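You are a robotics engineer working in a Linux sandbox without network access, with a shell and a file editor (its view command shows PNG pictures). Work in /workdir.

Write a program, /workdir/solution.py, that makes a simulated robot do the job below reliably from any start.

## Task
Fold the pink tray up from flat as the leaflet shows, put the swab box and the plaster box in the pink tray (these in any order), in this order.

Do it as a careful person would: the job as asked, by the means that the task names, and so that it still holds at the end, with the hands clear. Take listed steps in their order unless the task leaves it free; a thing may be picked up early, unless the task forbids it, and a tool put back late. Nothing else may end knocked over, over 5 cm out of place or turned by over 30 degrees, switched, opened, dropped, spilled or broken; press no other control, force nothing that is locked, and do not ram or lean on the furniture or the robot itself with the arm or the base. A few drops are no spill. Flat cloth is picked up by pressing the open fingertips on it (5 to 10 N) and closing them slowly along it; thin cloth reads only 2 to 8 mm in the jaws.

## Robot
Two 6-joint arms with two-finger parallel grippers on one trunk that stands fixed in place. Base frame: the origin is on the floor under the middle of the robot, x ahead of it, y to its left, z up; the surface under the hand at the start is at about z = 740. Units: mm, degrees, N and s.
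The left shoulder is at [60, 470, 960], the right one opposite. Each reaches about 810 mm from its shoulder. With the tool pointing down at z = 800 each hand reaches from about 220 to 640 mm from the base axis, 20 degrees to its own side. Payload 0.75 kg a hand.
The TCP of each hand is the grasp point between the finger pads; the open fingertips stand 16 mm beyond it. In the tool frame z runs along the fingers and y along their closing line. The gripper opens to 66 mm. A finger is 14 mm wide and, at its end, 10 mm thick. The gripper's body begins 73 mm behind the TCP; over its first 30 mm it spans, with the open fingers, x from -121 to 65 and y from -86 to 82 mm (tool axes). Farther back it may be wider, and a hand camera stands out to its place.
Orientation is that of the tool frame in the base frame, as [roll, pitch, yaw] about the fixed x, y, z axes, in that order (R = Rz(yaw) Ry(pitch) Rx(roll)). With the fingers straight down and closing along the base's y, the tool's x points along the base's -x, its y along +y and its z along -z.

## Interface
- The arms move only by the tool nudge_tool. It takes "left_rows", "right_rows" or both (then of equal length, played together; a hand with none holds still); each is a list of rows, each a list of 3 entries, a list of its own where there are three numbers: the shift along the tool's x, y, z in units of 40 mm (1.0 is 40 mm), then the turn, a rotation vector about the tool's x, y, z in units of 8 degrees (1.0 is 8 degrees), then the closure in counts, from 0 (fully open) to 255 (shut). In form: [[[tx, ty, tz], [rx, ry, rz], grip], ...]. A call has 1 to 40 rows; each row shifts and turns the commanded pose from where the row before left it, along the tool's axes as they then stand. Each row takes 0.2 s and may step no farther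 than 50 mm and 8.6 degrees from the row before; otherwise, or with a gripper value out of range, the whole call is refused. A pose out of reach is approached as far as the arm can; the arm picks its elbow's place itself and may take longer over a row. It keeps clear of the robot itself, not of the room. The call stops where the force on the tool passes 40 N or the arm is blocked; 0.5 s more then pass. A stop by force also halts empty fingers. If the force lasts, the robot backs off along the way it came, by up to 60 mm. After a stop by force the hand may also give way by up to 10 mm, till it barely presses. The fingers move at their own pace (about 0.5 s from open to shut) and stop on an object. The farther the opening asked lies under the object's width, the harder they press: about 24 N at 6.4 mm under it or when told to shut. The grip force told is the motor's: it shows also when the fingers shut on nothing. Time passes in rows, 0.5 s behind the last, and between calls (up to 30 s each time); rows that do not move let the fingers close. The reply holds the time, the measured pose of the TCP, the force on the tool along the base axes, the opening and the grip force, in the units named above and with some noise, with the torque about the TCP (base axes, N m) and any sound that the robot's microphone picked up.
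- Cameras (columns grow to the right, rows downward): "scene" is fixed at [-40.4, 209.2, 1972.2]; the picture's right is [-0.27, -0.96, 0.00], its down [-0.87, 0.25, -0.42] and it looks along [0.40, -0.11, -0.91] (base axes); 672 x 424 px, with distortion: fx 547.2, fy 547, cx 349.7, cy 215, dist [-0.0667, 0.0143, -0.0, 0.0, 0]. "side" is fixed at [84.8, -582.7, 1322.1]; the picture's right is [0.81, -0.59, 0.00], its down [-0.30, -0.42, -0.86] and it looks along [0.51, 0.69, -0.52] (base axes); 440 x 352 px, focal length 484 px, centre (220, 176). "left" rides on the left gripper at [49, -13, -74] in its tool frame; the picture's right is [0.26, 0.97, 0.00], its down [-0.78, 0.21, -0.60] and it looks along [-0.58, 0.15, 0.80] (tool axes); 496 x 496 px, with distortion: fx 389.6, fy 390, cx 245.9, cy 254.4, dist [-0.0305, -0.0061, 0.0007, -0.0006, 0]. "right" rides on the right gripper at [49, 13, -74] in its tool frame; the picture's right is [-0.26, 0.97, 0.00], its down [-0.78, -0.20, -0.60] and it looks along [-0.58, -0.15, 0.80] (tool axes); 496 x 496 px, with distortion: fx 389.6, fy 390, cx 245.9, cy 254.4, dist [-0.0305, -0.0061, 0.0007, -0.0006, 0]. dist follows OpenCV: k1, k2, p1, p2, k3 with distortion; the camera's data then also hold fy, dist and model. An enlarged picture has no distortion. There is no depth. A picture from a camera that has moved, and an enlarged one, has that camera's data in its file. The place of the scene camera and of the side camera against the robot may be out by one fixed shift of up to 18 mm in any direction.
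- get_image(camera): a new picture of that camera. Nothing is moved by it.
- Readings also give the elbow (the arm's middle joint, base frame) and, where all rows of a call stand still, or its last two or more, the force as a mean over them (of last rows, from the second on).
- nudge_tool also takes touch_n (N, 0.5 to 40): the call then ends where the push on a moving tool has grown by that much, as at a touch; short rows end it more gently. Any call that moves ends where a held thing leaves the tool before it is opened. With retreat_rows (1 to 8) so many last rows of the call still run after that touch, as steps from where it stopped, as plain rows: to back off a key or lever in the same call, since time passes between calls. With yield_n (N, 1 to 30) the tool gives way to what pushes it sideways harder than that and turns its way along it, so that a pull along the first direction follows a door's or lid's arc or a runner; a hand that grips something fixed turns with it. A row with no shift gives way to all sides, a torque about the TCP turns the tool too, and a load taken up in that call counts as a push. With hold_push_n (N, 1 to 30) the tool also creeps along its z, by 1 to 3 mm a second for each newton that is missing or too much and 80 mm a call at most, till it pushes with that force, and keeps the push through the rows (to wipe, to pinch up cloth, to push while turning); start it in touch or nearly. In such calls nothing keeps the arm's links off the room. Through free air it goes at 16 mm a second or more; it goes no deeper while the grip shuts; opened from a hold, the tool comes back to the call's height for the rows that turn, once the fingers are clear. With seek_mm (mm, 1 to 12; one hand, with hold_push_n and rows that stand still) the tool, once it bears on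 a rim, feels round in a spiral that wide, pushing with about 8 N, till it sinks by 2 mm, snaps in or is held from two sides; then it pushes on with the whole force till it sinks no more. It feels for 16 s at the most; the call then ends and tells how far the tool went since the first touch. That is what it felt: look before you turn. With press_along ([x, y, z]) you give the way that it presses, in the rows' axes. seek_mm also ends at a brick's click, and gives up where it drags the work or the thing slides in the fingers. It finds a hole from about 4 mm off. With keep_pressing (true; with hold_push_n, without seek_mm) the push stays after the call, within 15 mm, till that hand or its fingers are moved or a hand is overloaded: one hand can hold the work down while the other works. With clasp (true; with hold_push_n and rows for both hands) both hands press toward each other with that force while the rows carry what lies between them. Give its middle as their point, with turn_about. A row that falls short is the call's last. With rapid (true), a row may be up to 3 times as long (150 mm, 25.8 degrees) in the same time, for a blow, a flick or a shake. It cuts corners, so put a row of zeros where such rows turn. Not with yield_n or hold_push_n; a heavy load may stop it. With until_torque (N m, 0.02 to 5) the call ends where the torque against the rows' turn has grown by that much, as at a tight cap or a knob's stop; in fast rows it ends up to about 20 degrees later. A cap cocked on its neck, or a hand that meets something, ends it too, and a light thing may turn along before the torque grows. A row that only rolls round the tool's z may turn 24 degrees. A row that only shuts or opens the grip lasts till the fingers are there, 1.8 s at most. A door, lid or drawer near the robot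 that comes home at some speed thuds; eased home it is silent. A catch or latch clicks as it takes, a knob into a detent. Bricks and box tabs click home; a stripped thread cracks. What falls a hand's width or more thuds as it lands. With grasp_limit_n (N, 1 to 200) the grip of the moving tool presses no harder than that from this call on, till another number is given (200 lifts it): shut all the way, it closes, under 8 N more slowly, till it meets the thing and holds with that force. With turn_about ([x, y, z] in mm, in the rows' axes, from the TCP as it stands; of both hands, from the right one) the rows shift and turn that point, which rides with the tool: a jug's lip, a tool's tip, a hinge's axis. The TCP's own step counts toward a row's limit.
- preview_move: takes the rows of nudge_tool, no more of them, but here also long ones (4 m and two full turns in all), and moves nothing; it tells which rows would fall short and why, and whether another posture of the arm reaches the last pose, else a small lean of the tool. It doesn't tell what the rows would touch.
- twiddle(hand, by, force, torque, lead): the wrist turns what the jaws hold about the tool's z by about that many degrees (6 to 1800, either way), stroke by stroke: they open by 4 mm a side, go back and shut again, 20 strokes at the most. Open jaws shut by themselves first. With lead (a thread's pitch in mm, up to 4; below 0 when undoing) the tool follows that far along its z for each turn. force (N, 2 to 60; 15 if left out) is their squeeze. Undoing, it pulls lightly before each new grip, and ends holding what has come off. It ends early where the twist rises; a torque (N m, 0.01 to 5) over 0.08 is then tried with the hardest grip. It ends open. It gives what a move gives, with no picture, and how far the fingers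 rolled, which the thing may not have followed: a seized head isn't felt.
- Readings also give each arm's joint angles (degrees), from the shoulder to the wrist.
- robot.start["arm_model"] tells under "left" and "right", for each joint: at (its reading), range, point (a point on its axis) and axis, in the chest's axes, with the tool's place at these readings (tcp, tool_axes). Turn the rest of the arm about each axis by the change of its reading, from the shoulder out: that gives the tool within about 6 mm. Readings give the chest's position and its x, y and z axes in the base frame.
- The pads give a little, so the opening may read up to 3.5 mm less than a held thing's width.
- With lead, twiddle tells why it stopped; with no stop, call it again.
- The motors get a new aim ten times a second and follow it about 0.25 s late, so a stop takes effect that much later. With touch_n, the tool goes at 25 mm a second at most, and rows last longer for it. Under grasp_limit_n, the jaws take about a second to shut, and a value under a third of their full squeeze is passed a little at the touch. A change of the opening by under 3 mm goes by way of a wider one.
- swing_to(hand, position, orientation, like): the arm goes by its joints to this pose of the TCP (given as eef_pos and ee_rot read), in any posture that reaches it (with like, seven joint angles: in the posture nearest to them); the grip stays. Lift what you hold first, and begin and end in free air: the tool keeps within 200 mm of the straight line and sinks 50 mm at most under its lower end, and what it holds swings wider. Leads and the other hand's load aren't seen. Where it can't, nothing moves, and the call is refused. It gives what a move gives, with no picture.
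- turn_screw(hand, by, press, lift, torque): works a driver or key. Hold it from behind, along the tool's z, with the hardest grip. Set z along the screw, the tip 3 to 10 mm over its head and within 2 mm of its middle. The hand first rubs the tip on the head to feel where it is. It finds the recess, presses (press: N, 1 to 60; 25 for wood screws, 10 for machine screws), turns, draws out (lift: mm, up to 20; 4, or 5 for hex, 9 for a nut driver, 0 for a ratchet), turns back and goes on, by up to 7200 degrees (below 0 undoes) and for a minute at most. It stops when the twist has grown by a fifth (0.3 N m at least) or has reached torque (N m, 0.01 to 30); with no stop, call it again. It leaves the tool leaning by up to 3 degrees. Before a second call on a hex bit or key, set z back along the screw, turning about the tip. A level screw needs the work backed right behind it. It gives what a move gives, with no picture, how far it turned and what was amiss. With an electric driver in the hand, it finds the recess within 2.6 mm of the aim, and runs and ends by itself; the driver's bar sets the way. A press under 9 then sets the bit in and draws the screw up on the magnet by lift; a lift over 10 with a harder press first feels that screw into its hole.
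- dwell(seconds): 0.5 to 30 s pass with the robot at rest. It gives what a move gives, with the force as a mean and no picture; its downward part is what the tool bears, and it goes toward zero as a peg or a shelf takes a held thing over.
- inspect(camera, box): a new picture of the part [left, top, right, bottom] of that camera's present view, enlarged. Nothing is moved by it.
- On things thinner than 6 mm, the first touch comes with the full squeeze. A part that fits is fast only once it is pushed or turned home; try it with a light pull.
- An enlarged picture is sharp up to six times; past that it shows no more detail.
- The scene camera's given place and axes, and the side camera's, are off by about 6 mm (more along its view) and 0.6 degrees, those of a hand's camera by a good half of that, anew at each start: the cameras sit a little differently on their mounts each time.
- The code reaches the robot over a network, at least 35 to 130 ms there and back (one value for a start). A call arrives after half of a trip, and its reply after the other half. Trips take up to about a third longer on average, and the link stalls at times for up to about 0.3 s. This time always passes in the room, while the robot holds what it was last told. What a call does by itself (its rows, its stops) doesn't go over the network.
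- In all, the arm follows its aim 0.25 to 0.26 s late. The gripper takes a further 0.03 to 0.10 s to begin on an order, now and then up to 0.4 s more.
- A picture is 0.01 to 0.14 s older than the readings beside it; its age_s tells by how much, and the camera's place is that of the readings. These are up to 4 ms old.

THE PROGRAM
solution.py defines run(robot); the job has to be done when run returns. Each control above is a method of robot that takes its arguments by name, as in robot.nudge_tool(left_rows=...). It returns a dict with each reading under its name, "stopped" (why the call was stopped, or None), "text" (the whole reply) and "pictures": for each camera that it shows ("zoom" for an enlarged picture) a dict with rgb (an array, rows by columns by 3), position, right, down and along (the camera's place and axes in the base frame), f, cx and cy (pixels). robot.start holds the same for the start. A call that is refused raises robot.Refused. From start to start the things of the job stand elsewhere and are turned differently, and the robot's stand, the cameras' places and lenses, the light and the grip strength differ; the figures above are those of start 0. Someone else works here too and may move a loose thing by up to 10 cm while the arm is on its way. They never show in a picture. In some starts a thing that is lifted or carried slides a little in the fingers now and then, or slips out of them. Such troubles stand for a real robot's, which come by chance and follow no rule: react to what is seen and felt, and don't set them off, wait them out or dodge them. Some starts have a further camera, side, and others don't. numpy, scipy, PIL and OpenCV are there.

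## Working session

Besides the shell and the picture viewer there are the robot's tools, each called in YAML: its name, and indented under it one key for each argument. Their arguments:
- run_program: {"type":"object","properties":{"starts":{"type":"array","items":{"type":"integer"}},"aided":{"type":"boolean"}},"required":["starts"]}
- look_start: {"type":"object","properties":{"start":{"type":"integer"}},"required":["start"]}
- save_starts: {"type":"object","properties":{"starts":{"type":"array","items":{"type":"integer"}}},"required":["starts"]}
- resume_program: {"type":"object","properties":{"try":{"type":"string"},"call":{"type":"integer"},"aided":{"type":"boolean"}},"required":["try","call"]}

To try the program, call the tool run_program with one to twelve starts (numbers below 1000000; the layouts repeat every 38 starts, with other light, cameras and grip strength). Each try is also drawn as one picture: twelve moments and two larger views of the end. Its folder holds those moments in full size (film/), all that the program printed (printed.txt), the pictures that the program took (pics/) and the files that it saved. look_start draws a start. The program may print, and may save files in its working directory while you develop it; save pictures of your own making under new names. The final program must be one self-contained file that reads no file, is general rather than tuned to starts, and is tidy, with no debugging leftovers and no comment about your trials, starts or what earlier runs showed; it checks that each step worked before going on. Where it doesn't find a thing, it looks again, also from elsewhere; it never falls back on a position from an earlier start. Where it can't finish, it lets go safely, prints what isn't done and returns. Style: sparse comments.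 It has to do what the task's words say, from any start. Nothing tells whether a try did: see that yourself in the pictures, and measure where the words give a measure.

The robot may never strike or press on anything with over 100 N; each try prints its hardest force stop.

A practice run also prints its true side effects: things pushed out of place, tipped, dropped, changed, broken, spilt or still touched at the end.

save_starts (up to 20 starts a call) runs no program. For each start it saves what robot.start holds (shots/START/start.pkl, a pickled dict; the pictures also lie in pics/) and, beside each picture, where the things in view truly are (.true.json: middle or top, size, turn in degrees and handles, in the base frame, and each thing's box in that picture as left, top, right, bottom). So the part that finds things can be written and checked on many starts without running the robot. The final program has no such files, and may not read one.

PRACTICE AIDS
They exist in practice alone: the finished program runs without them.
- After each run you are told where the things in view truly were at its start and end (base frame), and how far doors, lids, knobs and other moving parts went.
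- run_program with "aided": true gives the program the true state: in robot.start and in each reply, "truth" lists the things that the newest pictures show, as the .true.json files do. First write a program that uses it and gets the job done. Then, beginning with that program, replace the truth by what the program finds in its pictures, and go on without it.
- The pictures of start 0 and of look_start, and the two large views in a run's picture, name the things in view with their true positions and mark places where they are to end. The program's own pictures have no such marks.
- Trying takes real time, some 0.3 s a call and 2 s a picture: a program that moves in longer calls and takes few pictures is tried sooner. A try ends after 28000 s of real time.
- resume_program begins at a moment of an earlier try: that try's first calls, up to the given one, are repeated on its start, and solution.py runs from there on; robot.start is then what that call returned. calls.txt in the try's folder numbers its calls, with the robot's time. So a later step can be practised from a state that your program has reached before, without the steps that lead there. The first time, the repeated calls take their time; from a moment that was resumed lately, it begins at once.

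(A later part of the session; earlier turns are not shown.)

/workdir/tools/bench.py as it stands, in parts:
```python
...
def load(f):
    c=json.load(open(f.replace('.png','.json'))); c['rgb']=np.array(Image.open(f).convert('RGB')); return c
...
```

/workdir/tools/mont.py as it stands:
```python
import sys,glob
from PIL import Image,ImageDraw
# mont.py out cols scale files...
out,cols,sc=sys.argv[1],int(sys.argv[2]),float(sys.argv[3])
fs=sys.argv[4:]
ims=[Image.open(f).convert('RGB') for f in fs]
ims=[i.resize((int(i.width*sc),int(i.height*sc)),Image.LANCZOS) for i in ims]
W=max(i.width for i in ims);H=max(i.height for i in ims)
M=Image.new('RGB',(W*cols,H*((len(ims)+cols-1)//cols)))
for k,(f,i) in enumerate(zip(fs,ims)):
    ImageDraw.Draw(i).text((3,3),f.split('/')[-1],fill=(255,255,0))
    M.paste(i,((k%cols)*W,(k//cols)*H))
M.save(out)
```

```bash
cd /workdir && sed -n 296,376p src/c_work.py; ls runs/071_start1032/pics | head -90 | tr '\n' ' '
```

```text
        for lean in range(0, 25, 2):
            tool = tray.tool(heading, 0, -lean)
            if arm.reaches(arm.solve(spot, tool, give=0), 2.5):
                break

        def then(rest, *point, **line):
            arm.line(*point, **line)
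            arm.wait(rest)
            self.move('left the tool', firm=True)

        for force in 12, 17, 20:
            arm.line(spot, tool, opening=min(arm.opening, 10), rows=6)
            then(3, opening=0)
            if arm.width > 7.5:
                then(2, spot + Z, push=8 * Z, rows=4)
            then(1, arm.point(), push=0 * Z, rows=2)
            arm.line(arm.point() - 2 * Z, push=-force * Z, rows=4)
            then(4, opening=4)
            arm.line(arm.point(), push=0 * Z, rows=3)
            then(2, opening=10)
            if self.body.clicks >= clicks + 2:
                break
        then(2, arm.point(q=arm.aim) - 8 * tray.axes[:, 0] + 8 * Z, opening=66, rows=3)
        arm.rise(85)
        self.move()

    def pinch_again(self, arm):
        tray = self.hold(self.other(arm), 44, 0, 15, -180, 24)
        arm.swing(tray(EAR_HINGE - 10, 0, 85), tray.tool(90, 0, -8), opening=46)
        arm.line(tray(EAR_HINGE - 10, 0, 14), step=7)
        arm.line(tray(EAR_HINGE, 0, 12), opening=14, rows=6)
        self.move()
        self.pinch_flap(arm, tray, 90)

    def seat_tabs(self, arm, u, v, force):
        tray = Frame(self.eyes.tray, arm.side)
        arm.swing(tray(u, v, 80), tray.tool(-90, 2), opening=0)
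        arm.line(tray(u, v, 51), step=6)
        self.move()
        self.press([arm], force, 48)
        arm.wait(2)
        self.move()
        arm.rise(75)
        self.move()

    def hover(self, arm, name, point, tool):
        """Looks at a box from just above it and gives its pose as this hand sees it."""
        arm.swing(point + 110 * Z - 30 * tool[:, 2], tool, opening=66)
        view, box = self.eyes.from_hand(arm, point - 45 * tool[:, 2] + 15 * Z, tool), self.eyes.boxes[name]
        seen = climb(lambda box: view.score(name, box_shape(box)), box, [12, 12, 2, 0, 0, 0])
        if view.match(name, box_shape(seen)) > .4 and np.abs(seen - box).max() < 14:
            return seen
        confirmed, self.unseen = np.abs(self.unseen - box).max() < 5, box
        if confirmed:
            return box
        raise Trouble(f'the {name} is not where it was')

    def slide_box(self, name, arm, tool, goal, on_blank):
        box = self.eyes.boxes[name]
        if on_blank:
            self.hold(self.other(arm), *ASIDE[:2], 17, *ASIDE[2:])
        seen = self.hover(arm, name, Frame(box)(0, 0, box[5]), tool)
        top = Frame(seen)(0, 0, box[5]) - 8 * unit(Frame(goal).origin - Frame(box).origin)
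        arm.line(top + 25 * Z, at=corner(tool), opening=0, rows=4)
        arm.line(top + 5 * Z, at=corner(tool), step=6)
        self.move()
        self.press([arm], 7, box[5])
        self.slide([arm], box, goal, 7)

    def grasp_poses(self, box, way, lean, slot):
        box_frame, tray, height = Frame(box), Frame(self.eyes.tray), box[5] - GRIP_DEPTH
        return ((box_frame(0, 0, height), box_frame.tool(90 * way, 0, lean * way)),
                (tray(slot, 0, height + CARD), tray.tool(-90, 0, -lean)))

    def lower(self, arm, point, tool, short=GRIP_DEPTH + 3):
        arm.line(point + 12 * Z, tool, step=8)
        arm.line(point, step=4)
        arm.wait(1)
        self.move()
        if arm.point()[2] > point[2] + short:
            raise Trouble('something is in the way below the hand')
000_left.json 000_left.png 000_right.json 000_right.png 000_scene.json 000_scene.png 000_side.json 000_side.png 002_scene.json 002_scene.png 003_zoom.json 003_zoom.png 004_zoom.json 004_zoom.png 006_left.json 006_left.png 009_left.json 009_left.png 011_left.json 011_left.png 014_zoom.json 014_zoom.png 017_right.json 017_right.png 019_right.json 019_right.png 022_right.json 022_right.png 025_zoom.json 025_zoom.png 026_scene.json 026_scene.png 027_zoom.json 027_zoom.png 028_zoom.json 028_zoom.png 031_right.json 031_right.png 033_right.json 033_right.png 040_left.json 040_left.png 071_zoom.json 071_zoom.png 072_scene.json 072_scene.png 073_zoom.json 073_zoom.png 074_zoom.json 074_zoom.png 077_right.json 077_right.png 084_zoom.json 084_zoom.png 085_scene.json 085_scene.png 086_zoom.json 086_zoom.png 087_zoom.json 087_zoom.png 090_right.json 090_right.png 097_zoom.json 097_zoom.png 098_scene.json 098_scene.png 099_zoom.json 099_zoom.png 100_zoom.json 100_zoom.png 103_right.json 103_right.png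 111_zoom.json 111_zoom.png 112_scene.json 112_scene.png 113_zoom.json 113_zoom.png 114_zoom.json 114_zoom.png 117_right.json 117_right.png 125_zoom.json 125_zoom.png 126_scene.json 126_scene.png 127_zoom.json 127_zoom.png 128_zoom.json 128_zoom.png 
```

```bash
cd /workdir && cat src/b_see.py
```

```text
# ---------------------------------------------------------------- shapes

CARD, WALL = 1.6, 47.2
HALF_LENGTH, HALF_WIDTH, EAR_HINGE, INSIDE = 90.8, 61., 88.4, 85.
PANELS = np.array([46.9, 4.8, 46.3])
EAR = np.array([(0, 2.5), (0, 45.6), (32.6, 43.6), (57.5, 30), (57.5, 6.3), (53.6, 2.5)])
FLAP = [np.array(half + [(r, -v) for r, v in half[::-1]]) for half in (
    [(0, 62.5), (46.9, 62.5)], [(0, 60), (4.8, 59)],
    [(0, 59), (46.3, 55.7), (46.3, 44), (48.3, 42.5), (48.3, 22.5), (46.3, 21)])]
QUARTER = np.array([(0, 108.2), (89, 108.2), (89, 106.6), (121, 104.6), (145.9, 91), (145.9, 67.3), (142, 63.5),
                    (138.7, 63.5), (138.7, 59), (188.8, 55.7), (188.8, 44.5), (190.8, 42.5), (190.8, 22.5),
                    (188.8, 20.5), (188.8, 0)])
SLOT = np.array([(84.8, 19.7), (84.8, 45.4), (88.5, 45.4), (88.5, 19.7), (84.8, 19.7)])
OUTLINE = np.concatenate([np.stack([loop[:-1], loop[1:]], 1) for u in SIGNS for v in SIGNS
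                          for loop in ((QUARTER * [u, v])[::u * v], (SLOT * [u, v])[::u * v])])
SQUARE = np.array([(1, 1, 0), (1, -1, 0), (-1, -1, 0), (-1, 1, 0)])

# A tray is x, y, yaw and its hinges; ends are -1 (front) and 1 (back), sides -1 (left) and 1 (right).
WALLS = {-1: 3, 1: 4}
EARS = {(-1, -1): 5, (-1, 1): 6, (1, -1): 7, (1, 1): 8}
FLAPS = {-1: [9, 10, 11], 1: [12, 13, 14]}
LEAST = np.r_[[-np.inf] * 3, 0, 0, [-50] * 4, np.zeros(6)]
FLAP_STATES = [(a, 2 * a, 0) for a in range(0, 22, 2)] + [
    (30, 50, 5), (30, 70, 30), (50, 55, 10), (50, 80, 45), (70, 60, 15), (70, 90, 45), (85, 95, 55), (88, 55, 123),
    (50, 40, 65), (30, 130, 30), (90, 88, 92)]

# A box is x, y, yaw and its size as it lies; one that is perched on a wall of the tray counts as a tall one.
BOXES = ('swab box', 'plaster box')
FLAT, TIPPED, PERCHED = (54, 86, 36), [(36, 86, 54), (36, 54, 86)], 70


def tray_shape(tray):
    """The card's faces and the cut edges that may face up."""
    faces, cuts = [SQUARE * [HALF_LENGTH, HALF_WIDTH, 0]], []
    for end in SIGNS:
        a, foot = tray[WALLS[end]], end * HALF_WIDTH * Y
        up, inward = np.array([0, end * cos(a), sin(a)]), np.array([0, -end * sin(a), cos(a)])
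        faces.append(foot + np.array([(-89, 0), (-89, WALL), (89, WALL), (89, 0)]) @ [X, up])
        cuts.append(faces[-1][1:3])
        for side in SIGNS:
            b = tray[EARS[end, side]]
            faces.append(foot + side * EAR_HINGE * X + EAR @ [side * cos(b) * X + sin(b) * inward, up])
            if tray[FLAPS[side]].sum() < 140:
                cuts.append(faces[-1][1:4])
    for side in SIGNS:
        foot = side * HALF_LENGTH * X
        for outline, length, a in zip(FLAP, PANELS, np.cumsum(tray[FLAPS[side]])):
            way = np.array([side * cos(a), 0, sin(a)])
            faces.append(foot + outline @ [way, Y])
            foot = foot + length * way
    frame = Frame(tray)
    return [[frame.world(points + CARD / 2 * Z) for points in part] for part in (faces, cuts)]


def box_shape(box):
    low = Frame(box).world(SQUARE * box[3:] / 2)
    top = low + box[5] * Z
    return [top] + [np.array([low[i - 1], low[i], top[i], top[i - 1]]) for i in range(4)], []


def footprint(box, margin=0):
    grid = np.array(list(itertools.product(np.linspace(-1, 1, 5), np.linspace(-1, 1, 7), [0])))
    return Frame(box).world(grid * (box[3:] / 2 + margin))


def flap_edge(angles):
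    """How far the free edge of a side flap lies out from its foot, and how high."""
    return PANELS @ cos(np.cumsum(angles)), PANELS @ sin(np.cumsum(angles))


# ---------------------------------------------------------------- pictures

WOOD = np.array([.22, -.39], np.float32)
TINTS = {'wood': (0, 0), 'tray': (.11, .43), 'swab box': (-.53, .12), 'plaster box': (.19, -.22),
         'grey': (-.22, .39), 'yellow': (-.08, -.6)}
CELL = 4
MAP = np.stack(np.meshgrid(np.arange(180., 720, CELL), np.arange(-480., 481, CELL), [TABLE], indexing='ij'), 3)[:, :, 0]


def blur(image, sigma):
    return cv2.GaussianBlur(image.astype(np.float32), (0, 0), sigma)


def distance_to(mask):
    return cv2.distanceTransform(np.uint8(mask == 0), cv2.DIST_L2, 3)


class View:
    """A picture, its camera, and how much each pixel looks like each thing (-1 to 1)."""

    def __init__(self, picture, woods, shift=0):
        f, rgb = picture['f'], picture['rgb']
        self.lens = np.array([[f, 0, picture['cx']], [0, picture.get('fy', f), picture['cy']], [0, 0, 1.]])
        if 'dist' in picture:
            rgb = cv2.undistort(rgb, self.lens, np.array(picture['dist'], float))
        self.place = np.array(picture['position'], float) + shift
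        self.axes = Rotation.from_matrix(np.stack([picture[k] for k in ('right', 'down', 'along')], 1)).as_matrix()
        self.scale = f * abs(self.axes[2, 2]) / (self.place[2] - TABLE)
        self.image = blur(rgb, .8) + 3
        tint, light = np.log(self.image[..., ::2] / self.image[..., 1:2]), self.image.mean(2)
        wood, bright = WOOD, 80
        for _ in range(4):
            near = (np.linalg.norm(tint[::4, ::4] - wood, axis=2) < .2) & (light[::4, ::4] > 35)
            if near.sum() > 200:
                wood, bright = np.median(tint[::4, ::4][near], 0), np.median(light[::4, ::4][near])
        woods.append(wood)
        tint, light = tint - np.median(woods, 0), light / bright
        far = np.array([np.hypot(tint[..., 0] - red, tint[..., 1] - blue) for red, blue in TINTS.values()])
        sure = np.clip(light * 6 - 1.8, 0, 1)
        self.like = {name: sure * np.clip(10 * (np.delete(far, i, 0).min(0) - far[i]), -1, 1)
                     for i, name in enumerate(TINTS)}
        self.see_through_sheen(tint, light, far[0] < .16)
        white = (tint[..., 1] > .12) & (tint[..., 0] < -.04) & (light > 1.1)
        gap = cv2.getStructuringElement(cv2.MORPH_ELLIPSE, (2 * int(1.5 + 3 * self.scale) + 1,) * 2)
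        for name in BOXES:
            colour = blur(self.like[name], 2 * self.scale) > .6
            self.like[name][white & (distance_to(colour) < 26 * self.scale)] = .4
            self.like[name] = cv2.morphologyEx(self.like[name], cv2.MORPH_CLOSE, gap)
            self.like['tray'][self.like[name] > .35] = 0
        self.strange = (far[0] > .25) | (light < .35)
        grey = rgb.mean(2)
        self.rough = np.minimum(blur(np.abs(blur(grey, .6) - blur(grey, 1.6)), 1.2) / bright / .06, 1)

    def see_through_sheen(self, tint, light, woody):
        """Sheen pales the plaster box to the tint of wood, yet it stays redder and lighter than the wood near by."""
        looks, like = np.dstack([tint @ [.92, .39], np.log(light), woody]), self.like['plaster box']
        around = cv2.blur(looks * woody[..., None], (int(200 * self.scale) + 1,) * 2)
        pale = woody & (looks - around / (around[..., 2:] + 1e-6) > [.027, .08, -1]).all(2)
        near = distance_to(blur(like, 2 * self.scale) > .6) < 55 * self.scale
        like[pale & near & (blur(pale | (like > 0), 2.5 * self.scale) > .6)] = .8

    def pixels(self, points):
        seen = (points - self.place) @ self.axes @ self.lens.T
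        return seen[..., :2] / np.maximum(seen[..., 2:], 1)

    def sample(self, image, points, beyond=0):
        return ndimage.map_coordinates(image, np.moveaxis(self.pixels(points), -1, 0)[::-1], order=0, cval=beyond)

    def rays(self, pixels):
        return np.c_[pixels, np.ones(len(pixels))] @ np.linalg.inv(self.lens).T @ self.axes.T

    def on_card(self, pixels):
        rays = self.rays(pixels)
        return self.place + rays * (TABLE + CARD - self.place[2]) / np.minimum(rays[:, 2:], -1e-3)

    def masks(self, shape):
        faces, cuts = ([np.round(self.pixels(points).clip(-9e3, 9e3) * 16).astype(np.int32) for points in part]
                       for part in shape)
        inside, edges = np.zeros((2, *self.rough.shape), np.uint8)
        for face in faces:
            cv2.fillPoly(inside, [face], 1, shift=4)
        cv2.polylines(edges, cuts, False, 1, shift=4)
        return inside, edges

    def score(self, name, shape):
        inside, edges = self.masks(shape)
        return sum(cv2.mean(image, mask)[0] * cv2.countNonZero(mask) * weight
                   for image, mask, weight in ((self.like[name], inside, 1), (self.rough, edges, 6)))

    def match(self, name, shape):
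        """Near 1 where the thing's colour fills a shape and ends with it."""
        away, like = distance_to(self.masks(shape)[0]) / self.scale, self.like[name]
        inside, around = like[away == 0], like[(away > 4) & (away < 20)]
        return (inside.sum() - 2 * (around > .6).sum()) / max(np.abs(inside).sum(), .3 * inside.size, 99)

    def bearing(self, name, box):
        """The direction of the middle of a box's colour, or None."""
        near = distance_to(self.masks(box_shape(box))[0]) < 35 * self.scale
        spots = np.argwhere(ndimage.binary_opening(near & (self.like[name] > .3), iterations=2))
        return unit(self.rays([spots.mean(0)[::-1]])[0]) if len(spots) > 900 * self.scale ** 2 else None

    def peaks(self, name, height, width):
        """Where on the table a thing's colour lies thickest, best first."""
        heap = blur(self.sample(self.like[name], MAP + height * Z).clip(0), width / CELL)
        for _ in range(3):
            spot = MAP[np.unravel_index(heap.argmax(), heap.shape)]
            heap[np.linalg.norm(MAP - spot, axis=2) < 4 * width] = 0
            yield spot[:2]

    def rim(self):
        """Pixels where card meets wood, and the outward direction at each."""
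        card = ndimage.binary_opening(self.like['tray'] > 0, iterations=2)
        loops = cv2.findContours(np.uint8(card), cv2.RETR_LIST, cv2.CHAIN_APPROX_NONE)[0]
        spots = np.concatenate([np.zeros((0, 2), int)] + [loop[::3, 0] for loop in loops if len(loop) > 25])
        spots = spots[((spots > 6) & (spots < np.array(card.shape[::-1]) - 7)).all(1)]
        out = -np.stack(np.gradient(blur(card, 2))[::-1], 2)[spots[:, 1], spots[:, 0]]
        out /= np.linalg.norm(out, axis=1, keepdims=True) + 1e-9
        steps = np.arange(-6, 6.1, .5)
        across = np.moveaxis(spots[:, None] + steps[:, None] * out[:, None], 2, 0)[::-1]
        wood = ndimage.map_coordinates(np.float32(~self.strange), across, order=0)[:, 16:].mean(1) > .45
        fall = np.maximum(-np.diff(ndimage.map_coordinates(self.image[..., 2], across, order=1)), 0)
        fall = fall ** 2 * (np.abs(np.arange(24) - 3 - fall[:, 3:-5].argmax(1)[:, None]) <= 3)
        offset = fall @ (steps[:-1] + .25) / (fall.sum(1) + 1e-9)
        return (spots + offset[:, None] * out)[wood], out[wood]


class HandView(View):
    def __init__(self, picture, arm):
        super().__init__(picture, arm.woods)
        tcp, tool = arm.read_pose
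        self.arm, self.q, self.mount = arm, arm.q, ((self.place - tcp) @ tool, tool.T @ self.axes)
        self.aim(arm.errors)

    def aim(self, errors):
        tcp, tool = self.arm.pose(self.q, errors)
        self.place, self.axes = tcp + tool @ (self.mount[0] + errors[15:18]), tool @ self.mount[1] @ turn(errors[18:])
        return self


def climb(score, guess, reach, scans=()):
    """The best state near a guess; scans give whole ranges to try as well."""
    best = np.array(guess, float)
    top = score(best)

    def attempt(index, values):
        nonlocal best, top
        for value in values:
            trial = best.copy()
            trial[index] = value
            worth = score(trial)
            if worth > top:
                best, top = trial, worth

    for shrink in 1, .7, .5, .3, .2, .12, .06:
        for index, values in scans if shrink > .4 else ():
            attempt(index, values)
        for index in np.flatnonzero(reach):
            attempt(index, best[index] + np.array([-1, -.4, .4, 1]) * reach[index] * shrink)
    return best


def fit_box(view, name, guesses):
    """How well the best of some guesses at a box can be made to match, and that box."""
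    boxes = [climb(lambda box: view.score(name, box_shape(box)), guess, [12, 12, 8, 0, 0, 0],
                   [(2, guess[2] + np.arange(-84, 90, 12))]) for guess in guesses]
    return max(((view.match(name, box_shape(box)), box) for box in boxes), key=lambda fit: fit[0])


# An arm's errors: joint offsets, sag of the joints, shift of its foot, shift and turn of its camera.
DOUBT = np.r_[[1.5] * 6, 1e-3, .12, .2, .5, .5, 1e-3, 15, 15, 4, 3, 3, 3, .4, .4, .4]


def fit_errors(arm, sights, touches):
    """The errors that bring a hand's views of the flat blank onto its outline, or None."""
    along = OUTLINE[:, 1] - OUTLINE[:, 0]
    lengths = np.linalg.norm(along, axis=1)
    along /= lengths[:, None]
    normals = along @ [[0, 1], [-1, 0]]
    rims = [view.rim() for view, _ in sights]

    def overlap(errors):
        return sum(view.aim(errors).score('tray', tray_shape(tray)) for view, tray in sights)

    def spots(errors, step=0):
        return np.concatenate([Frame(tray).local(view.aim(errors).on_card(pixels + step * out))[:, :2]
                               for (view, tray), (pixels, out) in zip(sights, rims)])

    def misses(errors):
        heights = [tcp[2] + tool[2] @ corner(tool) - TABLE - CARD for tcp, tool in (arm.pose(q, errors) for q in touches)]
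        return np.r_[((spots(errors) - OUTLINE[nearest, 0]) * normals[nearest]).sum(1) / pixel, heights]

    errors = arm.errors
    if sum(len(pixels) for pixels, _ in rims) < 100:
        return None
    if not errors.any():
        errors = climb(overlap, errors, np.r_[np.zeros(5), 3, np.zeros(6), 20, 20, np.zeros(7)])
    for width in 30, 20, 14, 10, 7, 5, 3, 2, 1.5, 1, 1, 1:
        seen = spots(errors)
        out = spots(errors, 1) - seen
        size = np.linalg.norm(out, axis=1) + 1e-9
        gaps = seen[:, None] - OUTLINE[:, 0]
        gaps -= np.clip((gaps * along).sum(2), 0, lengths)[..., None] * along
        gaps = np.linalg.norm(gaps, axis=2) + 200 * (out @ normals.T < .3 * size[:, None])
        nearest = gaps.argmin(1)
        pixel = np.maximum((out * normals[nearest]).sum(1), .3 * size)
        gaps, miss = gaps.min(1) / pixel, misses(errors)
        slopes = np.stack([(misses(errors + step) - miss) * 1e3 for step in np.diag(DOUBT) * 1e-3], 1)
        trusted = slopes.T * np.r_[1 / (1 + (gaps / width) ** 2) ** 2 / (12 * width ** 2), [2] * len(touches)]
        errors = errors - DOUBT * np.linalg.solve(trusted @ slopes + np.eye(len(DOUBT)), trusted @ miss + errors / DOUBT)
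    return errors if (gaps < 2).mean() > .35 and np.abs(errors / DOUBT).max() < 6 else None


# ---------------------------------------------------------------- looking

LEVEL = (0, 0, -90)
CALIBRATION = ((0, -5, 0, 70, -30, 150), (-45, 10, -10, 70, -20, 120), (-90, 25, 0, 90, -20, 130),
               (-135, 15, 15, 60, -50, 130), (-180, 25, 0, 60, -40, 110), (-175, 5, -10, 70, 20, 120),
               (-265, 5, -5, 110, 30, 120))


class Eyes:
    """Keeps the places of the tray and the boxes, in the scene camera's frame, and matches the arms to it."""

    def __init__(self, body):
        self.body, self.shift, self.woods = body, np.zeros(3), []
        self.tray, self.locked, self.boxes = np.zeros(15), [], {}
        self.sights, self.touches = ({arm: [] for arm in body.arms} for _ in range(2))

    def aside(self, arm):
        level = Frame(LEVEL, arm.side)
        spot = level(400, 285, 170)
        if np.linalg.norm(arm.point(q=arm.aim) - spot) > 40:
            arm.rise(110)
            arm.swing(spot, level.tool(-90, 4))

    def park(self):
        for arm in self.body.arms:
            self.aside(arm)
        self.body.move()

    def scene(self):
        self.whole = View(self.body.call('get_image', camera='scene')['pictures']['scene'], self.woods, self.shift)
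        return self.whole

    def zoom(self, points):
        spots, size = self.whole.pixels(points), self.whole.rough.shape[::-1]
        low = np.clip(spots.min(0) - 8, 0, np.subtract(size, 40))
        box = np.r_[low, np.clip(spots.max(0) + 8, low + 40, size)].astype(int).tolist()
        return View(self.body.call('inspect', camera='scene', box=box)['pictures']['zoom'], self.woods, self.shift)

    def glance(self, arm):
        return HandView(self.body.call('get_image', camera=arm.name)['pictures'][arm.name], arm)

    def from_hand(self, arm, point, tool):
        for _ in range(20):
            if arm.reaches(arm.solve(point, tool, give=12), 2):
                break
            point = point + 15 * unit((arm.shoulder - point) * [1, 1, 0])
        arm.swing(point, tool, opening=66)
        arm.wait(1)
        self.body.move()
        return self.glance(arm)

    def peek(self, arm, target, tool, distance=185):
        """A slanting view of a place."""
        arm.rise(110)
        return self.from_hand(arm, np.maximum(target - distance * tool @ arm.gaze, [300, -999, TABLE + 125]), tool)

    def overviews(self):
        yield self.scene()
        for u, arm in itertools.product((60, 230), self.body.arms):
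            level = Frame(LEVEL, arm.side)
            view = self.peek(arm, level(u, 500, 0), level.tool(-75), 280)
            self.park()
            yield view

    def zoom_tray(self):
        ends = np.concatenate([SQUARE * [205, 70, 0], SQUARE * [150, 115, 0], SQUARE * [190, 100, 0] + 50 * Z])
        return self.zoom(Frame(self.tray).world(ends))

    def fit_tray(self, scans=(), slant=None):
        view = self.zoom_tray()
        axes = slant and slant.axes

        def score(state):
            if (state[:15] < LEAST).any():
                return -np.inf
            shape = tray_shape(state)
            if not slant:
                return view.score('tray', shape)
            slant.axes = axes @ turn([*state[15:], 0])
            return view.score('tray', shape) + slant.score('tray', shape)

        # A hinge that lies flat is freed only by the scan after a stroke on it.
        reach = np.r_[6, 6, 2, 6 * (self.tray[3:] != 0), [.4 * bool(slant)] * 2]
        reach[self.locked] = 0
        for index, _ in scans:
            reach[index] = 6
        start = np.r_[self.tray, 0, 0]
        state = climb(score, start, reach, scans)
        if view.match('tray', tray_shape(state)) < .93:
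            shifted = climb(score, start, np.r_[35, 35, 10, np.zeros(14)], scans)
            state = max(state, climb(score, shifted, reach, scans), key=score)
        self.tray, folded = state[:15], state[3:15].min() > 60
        return view.match('tray', tray_shape(self.tray)) > (.45 if folded else .65)

    def find_tray(self, scans=()):
        hinges = self.tray[3:].copy()
        for view in self.overviews():
            for spot in view.peaks('tray', 0, 45):
                self.tray = climb(lambda tray: view.score('tray', tray_shape(tray)), np.r_[spot, -90, hinges],
                                  np.r_[40, 40, 20, np.zeros(12)], [(2, np.arange(-174, 0, 8))])
                if self.fit_tray(scans):
                    return
        raise Trouble('the tray cannot be made out')

    def follow_tray(self, scans=(), slant=None):
        self.park()
        before = self.tray.copy()
        if not self.fit_tray(scans, slant):
            self.tray = before.copy()
            self.find_tray(scans)
        if np.abs(self.tray - before)[:2].max() > 12:
            self.fit_tray(scans, slant)

    def flap_in_hand(self, arm, angles):
        """The tray, with the flap that this hand is folding, as the hand's own camera sees it."""
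        view, tray, reach = self.glance(arm), self.tray.copy(), np.r_[2, 2, np.zeros(13)]
        tray[FLAPS[arm.side]], reach[FLAPS[arm.side]] = angles, (8, 8, 0)
        return climb(lambda tray: view.score('tray', tray_shape(tray)), tray, reach)

    def gauge(self):
        """The blank's known size tells how far off the scene camera really is."""
        view = self.zoom_tray()
        place, ray = view.place, unit(Frame(self.tray).origin - view.place)

        def score(state):
            view.place = place + state[15] * ray
            return view.score('tray', tray_shape(state))

        state = climb(score, np.r_[self.tray, 0], np.r_[3, 3, 1, np.zeros(12), 20])
        self.tray, self.shift = state[:15], self.shift + state[15] * ray

    def within(self, points, margin=0):
        return (np.abs(Frame(self.tray).local(points)[:, :2]) - margin < [HALF_LENGTH, HALF_WIDTH]).all(1)

    def survey(self):
        """Finds the boxes, and marks in the scene picture whatever else stands about."""
        missing = list(BOXES)
        for view in self.overviews():
            for name in list(missing):
                _, box = fit_box(view, name, [np.r_[spot, 0, FLAT] for spot in view.peaks(name, 30, 18)])
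                near = self.zoom(Frame(box).world(SQUARE * 80 + 20 * Z)) if view is self.whole else view
                match, box = fit_box(near, name, [box])
                if match < .85:
                    tipped = fit_box(near, name, [np.r_[box[:3], size] for size in TIPPED])
                    match, box = tipped if tipped[0] > match + .12 else (match, box)
                if match > .45:
                    self.boxes[name] = box
                    missing.remove(name)
            if not missing:
                break
        else:
            raise Trouble(f'the {missing[0]} cannot be found')
        known = sum(self.whole.masks(shape)[0] for shape in (tray_shape(self.tray), *map(box_shape, self.boxes.values())))
        others = self.whole.strange & (distance_to(known) > 7 * self.whole.scale)
        not_leaflet = np.maximum(self.whole.like['grey'], self.whole.like['tray']) <= 0
        self.clutter = np.uint8(ndimage.binary_opening(others, np.ones((2, 2))))
        self.things = np.uint8(distance_to(ndimage.binary_opening(others & not_leaflet, np.ones((3, 3)))) < 4)

    def boxes_moved(self):
        view = self.scene()
        fits = [(*fit_box(view, name, [box]), box) for name, box in self.boxes.items()]
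        return any(match < .4 or np.abs(seen - box)[:2].max() > 6 for match, seen, box in fits)

    def middles(self, names):
        """Where in space the boxes at the tray are, from the scene camera and a hand's slanting view."""
        tray = Frame(self.tray)
        arm = self.body.on(self.whole.place[1] - tray.origin[1])
        slant = self.peek(arm, tray(0, 0, 40), Frame(LEVEL, arm.side).tool(-15), 240)
        self.park()
        views = slant, self.zoom_tray()
        for name in names:
            rays = [view.bearing(name, self.boxes[name]) for view in views]
            if all(ray is not None for ray in rays):
                across = [np.eye(3) - np.outer(ray, ray) for ray in rays]
                yield name, np.linalg.solve(sum(across), sum(a @ view.place for a, view in zip(across, views)))

    def find_perched(self):
        names = [name for name, box in self.boxes.items() if self.within(footprint(box, -4)).any()]
        for name, middle in self.middles(names) if names else ():
            box = self.boxes[name]
            if middle[2] > TABLE + max(46, box[5] - 2):
                self.boxes[name] = np.r_[middle[:2], box[2:5], PERCHED]

    def cluttered(self, points):
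        """What the picture does not show counts as taken."""
        return self.whole.sample(self.clutter, points, beyond=1) > 0

    def crowd(self, points):
        """Which points are cluttered; beyond the scene picture the hands' cameras tell."""
        taken, shown = self.cluttered(points), self.whole.sample(np.ones_like(self.clutter), points) > 0
        for v, arm in itertools.product((370, 450), self.body.arms):
            if (~shown & (np.abs(points[..., 1] + 200 * arm.side) < 200)).any():
                level = Frame(LEVEL, arm.side)
                view = self.peek(arm, level(380, v, 0), level.tool(-180), 280)
                taken &= shown | view.sample(view.strange & (view.like['tray'] <= 0), points, beyond=1)
        self.park()
        return taken

    def risk(self, point, tool):
        """Grows with how much of the gripper's body, where it is low, seems to stand over other things."""
        body = point + (HAND_BODY - TIP) @ tool.T
        return int(self.whole.sample(6 * self.things, body[body[:, 2] < TABLE + 150], beyond=1).sum())

    def calibrate(self, arm, closely):
        before = self.tray.copy()
        tray, level = Frame(before, arm.side), Frame(LEVEL, arm.side)
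        if closely:
            views = [self.from_hand(arm, tray(*stance[3:]), tray.tool(*stance[:3])) for stance in CALIBRATION]
        else:
            views = [self.peek(arm, tray(100, 0, 0), level.tool(*stance), 160)
                     for stance in ((-20, 0, 0), (-90, 15, -5), (-170, 15, 0))]
        self.follow_tray()
        if np.abs(self.tray - before).max() > 3:
            return False
        sights = self.sights[arm] + [(view, (before + self.tray) / 2) for view in views]
        errors = fit_errors(arm, sights, self.touches[arm])
        if errors is not None:
            arm.errors, self.sights[arm] = errors, sights
        return errors is not None
```

```bash
cd /workdir && P=runs/071_start1032/pics; python tools/mont.py view/m.png 4 0.7 $P/040_left.png $P/077_right.png $P/090_right.png $P/103_right.png $P/117_right.png $P/072_scene.png $P/098_scene.png $P/126_scene.png; python - <<'E'
import json
for n in ('077_right','090_right','103_right','117_right'):
    d=json.load(open(f'/workdir/runs/071_start1032/pics/{n}.json')); print(n,{k:d[k] for k in ('position','along','right')})
E
ls $P | sed -n 90,130p | tr '\n' ' '
```

```text
077_right {'position': [463.4, -113.3, 961.8], 'along': [0.5996, 0.3087, -0.7384], 'right': [-0.4623, 0.8867, -0.0047]}
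090_right {'position': [457.8, -88.0, 967.9], 'along': [0.6722, 0.0088, -0.7404], 'right': [0.0492, 0.9972, 0.0565]}
103_right {'position': [479.6, -134.4, 963.9], 'along': [0.3943, 0.5393, -0.7441], 'right': [-0.8398, 0.5404, -0.0534]}
117_right {'position': [466.4, -63.8, 971.2], 'along': [0.5795, -0.28, -0.7653], 'right': [0.5376, 0.8371, 0.1008]}
128_zoom.png 131_right.json 131_right.png 133_zoom.json 133_zoom.png 134_scene.json 134_scene.png 135_zoom.json 135_zoom.png 136_zoom.json 136_zoom.png 138_right.json 138_right.png 155_zoom.json 155_zoom.png 156_scene.json 156_scene.png 157_zoom.json 157_zoom.png 158_zoom.json 158_zoom.png 186_zoom.json 186_zoom.png 187_scene.json 187_scene.png 188_zoom.json 188_zoom.png 189_zoom.json 189_zoom.png 203_zoom.json 203_zoom.png 204_scene.json 204_scene.png 205_zoom.json 205_zoom.png 206_zoom.json 206_zoom.png 208_left.json 208_left.png 210_left.json 210_left.png 
```

View /workdir/view/m.png

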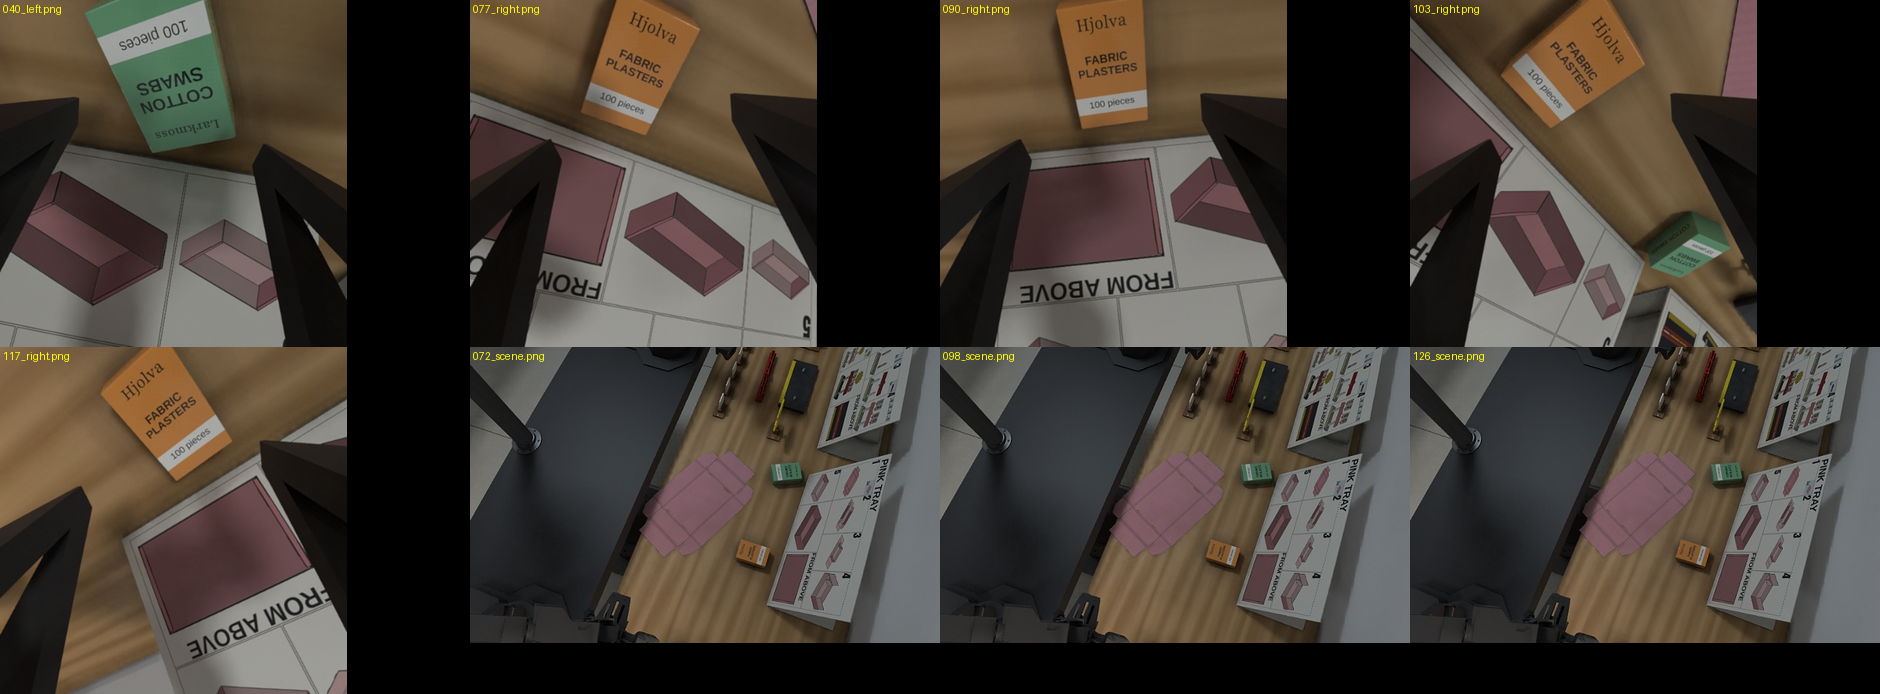

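```bash
cd /workdir && python - <<'E'
import json,glob
for f in sorted(glob.glob('/workdir/runs/071_start1032/pics/*_right.json')+glob.glob('/workdir/runs/071_start1032/pics/*_left.json'))[:22]:
    d=json.load(open(f)); print(f.split('/')[-1],d['position'],d['along'])
E
P=runs/071_start1032/pics; python tools/mont.py view/m.png 4 0.7 $P/006_left.png $P/009_left.png $P/011_left.png $P/017_right.png $P/019_right.png $P/022_right.png $P/031_right.png $P/033_right.png; cat spy.py | head -120
```

```text
000_left.json [274.8, 128.6, 1103.5] [0.5708, 0.1614, -0.805]
000_right.json [287.9, -698.1, 1117.1] [0.554, -0.136, -0.8213]
006_left.json [284.8, 211.6, 956.9] [0.3378, -0.4782, -0.8107]
009_left.json [243.0, 109.8, 949.6] [0.6488, -0.0506, -0.7592]
011_left.json [379.2, 7.3, 983.0] [-0.0591, 0.3764, -0.9246]
017_right.json [270.4, -207.8, 950.3] [0.3437, 0.4614, -0.8179]
019_right.json [242.8, -107.6, 942.6] [0.6405, 0.0333, -0.7673]
022_right.json [304.5, -2.6, 980.6] [-0.054, -0.3799, -0.9235]
031_right.json [429.0, -147.4, 1048.7] [-0.1062, -0.6086, -0.7864]
033_right.json [509.3, -146.2, 1047.4] [-0.1114, -0.6075, -0.7865]
040_left.json [468.0, 100.1, 912.2] [0.716, -0.0465, -0.6966]
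077_right.json [463.4, -113.3, 961.8] [0.5996, 0.3087, -0.7384]
090_right.json [457.8, -88.0, 967.9] [0.6722, 0.0088, -0.7404]
103_right.json [479.6, -134.4, 963.9] [0.3943, 0.5393, -0.7441]
117_right.json [466.4, -63.8, 971.2] [0.5795, -0.28, -0.7653]
131_right.json [505.2, -143.7, 968.7] [0.1076, 0.6364, -0.7638]
138_right.json [493.0, -50.3, 919.4] [0.3975, -0.4489, -0.8003]
208_left.json [340.4, 136.4, 981.1] [0.1283, -0.494, -0.86]
210_left.json [303.9, 136.2, 931.0] [0.6158, -0.4664, -0.635]
212_left.json [310.5, 141.9, 952.5] [0.5874, -0.2507, -0.7695]
214_left.json [325.8, 67.6, 969.6] [0.1104, 0.2886, -0.9511]
216_left.json [348.2, 75.8, 950.4] [-0.1105, 0.2027, -0.973]
"""practice harness: log.txt (one line per stroke/look) and calls.log (one line per move)"""
import sys,time,pickle
import numpy as np
N='front wall,back wall,left front ear,right front ear,left back ear,right back ear,left outer wall,left wall top,left inner wall,right outer wall,right wall top,right inner wall'.split(',')
KEYS=('time','left_','right_','chest','left joints','right joints','stops so far')
def f(a,d=0): return '['+' '.join(f'{x:.{d}f}' for x in np.ravel(a))+']'
class Spy:
    def __init__(s,r): s._r=r; s.n=0; s.start=r.start; s.Refused=r.Refused; s.T={}; s.t=0; s.note(r.start)
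    def note(s,r):
        s.now={t['name'].replace('pink tray ','').replace('pink ',''):t for t in r.get('truth',[])}; s.T.update(s.now); s.t=r.get('time',s.t)
    def __getattr__(s,k):
        def g(**kw):
            r=getattr(s._r,k)(**kw); s.n+=1; s.note(r)
            ex=' / '.join(l for l in r['text'].split('\n') if not l.startswith(KEYS))
            if (k=='nudge_tool' and ex) or 'heard' in ex or r['stopped']: print('  TEXT',s.n,ex[:200],r['stopped'])
            return r
        return g
    def pose(s):
        if 'tray' not in s.T: return np.zeros(3)
        t=s.T['tray']; c=np.array(t['centre'][:2]); y=t['yaw']; y=y if y<0 else y-180
        a=np.radians(y); u=np.array([np.cos(a),np.sin(a)]); num=den=0
        for n,p in s.now.items():
            if 'wall' in n and ('left' in n or 'right' in n) and 'pivot' in p and 'tray' in s.now:
                d=np.array(p['pivot'][:2])-c; l=d@u; num+=l*(u[0]*d[1]-u[1]*d[0]); den+=l*l
        return np.r_[c,y+(np.degrees(num/den) if den else 0)]
    def angles(s): return np.array([s.T.get(n,{}).get('now',0) for n in N])
    def box(s,n):
        t=s.T.get(n); return np.r_[t['centre'],t['yaw']%180,t['tilt']] if t else np.zeros(5)
def wrap(g):
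    run,Body,Job,Eyes,Frame=(g[k] for k in('run','Body','Job','Eyes','Frame')); S={}
    def patch(c,name,new):
        old=getattr(c,name); setattr(c,name,lambda *a,**k:new(old,*a,**k))
    def init(old,job,robot): old(job,robot); S['job']=job
    def move(old,body,*h,**k):
        busy=[a for a in body.arms if a.plan]; fr=sys._getframe(2)
        if fr.f_code.co_name=='then': fr=fr.f_back
        try: return old(body,*h,**k)
        finally:
            r=S['r']; T=Frame(S['job'].eyes.tray); A=r.angles()
            if busy:
                S['log'].write(f"{r.n} {fr.f_code.co_name}:{fr.f_lineno} "+' '.join(f"{a.name[0]}{f(T.local(a.point()))} e{f((a.point()-a.point(q=a.aim))@T.axes)} F{f(-a.force@T.axes)} w{a.width:.0f}" for a in busy)+f" | {f(r.pose())} {f(A)}"+''.join(' '+f(r.box(n)) for n in('swab box','plaster box') if n in r.now and S.get('name') in('pack','slide_box'))+'\n')
                S['trace'].append(A)
    def attempt(old,job,stroke,*args):
        S['trace']=[]; S['name']=stroke.__name__; r=S['r']; n=r.n
        ok=old(job,stroke,*args); tr=np.array(S['trace'] or [r.angles()]); ch=np.flatnonzero(np.ptp(tr,axis=0)>9)
        print(f"{n}-{r.n} t{r.t:.0f} {stroke.__name__}",*[a.name if hasattr(a,'name') else f(a) if np.ndim(a)==1 else '' if np.ndim(a) else a if isinstance(a,str) else f'{a:.0f}' for a in args],'FAILED' if ok else '',' '.join(''.join(w[0] for w in N[i].split()).upper()+f'^{tr[:,i].max():.0f}' for i in ch))
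        return ok
    def fit_tray(old,e,*a):
        ok=old(e,*a); r=S['r']; d=e.tray[3:]-r.angles()
        print(f"    see {f(e.tray[:3])} d{f(e.tray[:3]-r.pose(),1)} "+(f"true{f(r.angles())} "+' '.join(f'{i}:{x:+.0f}' for i,x in enumerate(d) if abs(x)>(4 if i>1 else 1.5)) if r.T else f(e.tray[3:]))+f" m{S.get('m',0):.2f}",'' if ok else 'NOMATCH'); return ok
    def match(old,v,*a): S['m']=old(v,*a); S.setdefault('ms',{})[a[0]]=S['m']; return S['m']
    def survey(old,e):
        old(e); r=S['r']; off=(e.tray[:3]-r.pose())[:2]
        print('    boxes',*[f"{f(b)} m{S['ms'][n]:.2f}"+(f" d{f(np.r_[b[:2]-off-r.box(n)[:2],(b[2]-r.box(n)[3]+90)%180-90])} z{r.box(n)[2]:.0f} t{r.box(n)[4]:.0f}" if r.T else '') for n,b in e.boxes.items()])
    def hover(old,h,arm,name,*a):
        b=old(h,arm,name,*a); print(f"    hover d{f((b-h.eyes.boxes[name])[:3],1)} m{S['m']:.2f}"); return b
    def flap(old,e,arm,a):
        t=old(e,arm,a); i=g['FLAPS'][arm.side]; print(f"    FLAP {S['r'].n} {f(t[i])} true {f(S['r'].angles()[np.array(i)-3])} d{f(t[:2]-e.tray[:2],1)}"); return t
    def bench(old,job): old(job); print('bench',f(job.bench),job.lifter.name,'shift',f(job.eyes.shift))
    import os,re
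    m=re.search(r'start(\d+)',os.getcwd()); mode=int(m[1])//38 if m else 0
    def pinch(old,h,arm,tray,hd):
        if mode==7 and not S.get(('f',arm.side)):
            S['f',arm.side]=1; mv=h.move; n=[0]
            def once(*a,**k):
                r=mv(*a,**k); n[0]+=1
                if n[0]==2 and arm.width<7.5 or n[0]==3: raise g['Trouble']('FORCED 7')
                return r
            h.move=once
            try: return old(h,arm,tray,hd)
            finally: h.move=mv
        if mode!=4 or arm.side>0 or S.get('forced'): return old(h,arm,tray,hd)
        S['forced']=1; raise g['Trouble']('FORCED 4')
    def along(old,h,arm,tray,hd,path):
        if mode!=3 or arm.side>0 or S.get('forced') or len(path)<5: return old(h,arm,tray,hd,path)
        S['forced']=1; old(h,arm,tray,hd,path[:-1]); raise g['Trouble']('FORCED 3')
    def lower(old,h,arm,point,tool,*short):
        if mode not in(5,6) or short or S.get('forced'): return old(h,arm,point,tool,*short)
        S['forced']=1; T=Frame(h.eyes.tray); u=np.sign(T.local(point)[0])
        arm.line(arm.point(q=arm.aim)+T.axes@([30*u,-25,0] if mode==5 else [125*u,0,0])); arm.wait(2); arm.line(opening=66); arm.wait(3); h.move(); arm.width=24; raise g['Trouble']('FORCED drop')
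    patch(g['Hands'],'pinch_flap',pinch); patch(g['Hands'],'roll_along',along); patch(g['Hands'],'lower',lower)
    def middles(old,e,names):
        for n,m in old(e,names): print('    middle',n,f(m-[0,0,740]),'true',f(S['r'].box(n)),'fit',f(e.boxes[n])); yield n,m
    def moved(old,e):
        m=old(e)
        if m: print('    MOVED',{k:round(v,2) for k,v in S['ms'].items()})
        return m
    patch(Eyes,'middles',middles); patch(Eyes,'boxes_moved',moved)
    fe=g['fit_errors']
    def fit_errors(arm,sights,touches):
        e=fe(arm,sights,touches); print('  cal',arm.name,len(sights),None if e is None else f"off{f(e[:6],1)} sag{f(e[7:11],2)} bp{f(e[12:15],1)} mp{f(e[15:18],1)}"); return e
    g['fit_errors']=fit_errors
    for c,n,new in((Job,'__init__',init),(Body,'move',move),(Job,'attempt',attempt),(Eyes,'fit_tray',fit_tray),(g['View'],'match',match),(Eyes,'survey',survey),(g['Hands'],'hover',hover),(Job,'choose_bench',bench),(Eyes,'flap_in_hand',flap)): patch(c,n,new)
    def spied(robot):
        out=sys.stdout; sys.stdout=open('log.txt','w',buffering=1); S.update(r=Spy(robot),log=open('calls.log','w',buffering=1),trace=[]); t=time.time()
        try: run(S['r'])
        finally: print(f"END calls {S['r'].n} t{S['r'].t:.0f} real {time.time()-t:.0f} cpu {time.process_time():.0f} clicks {S['job'].body.clicks}"); sys.stdout=out
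    spied.S=S
    return spied
```

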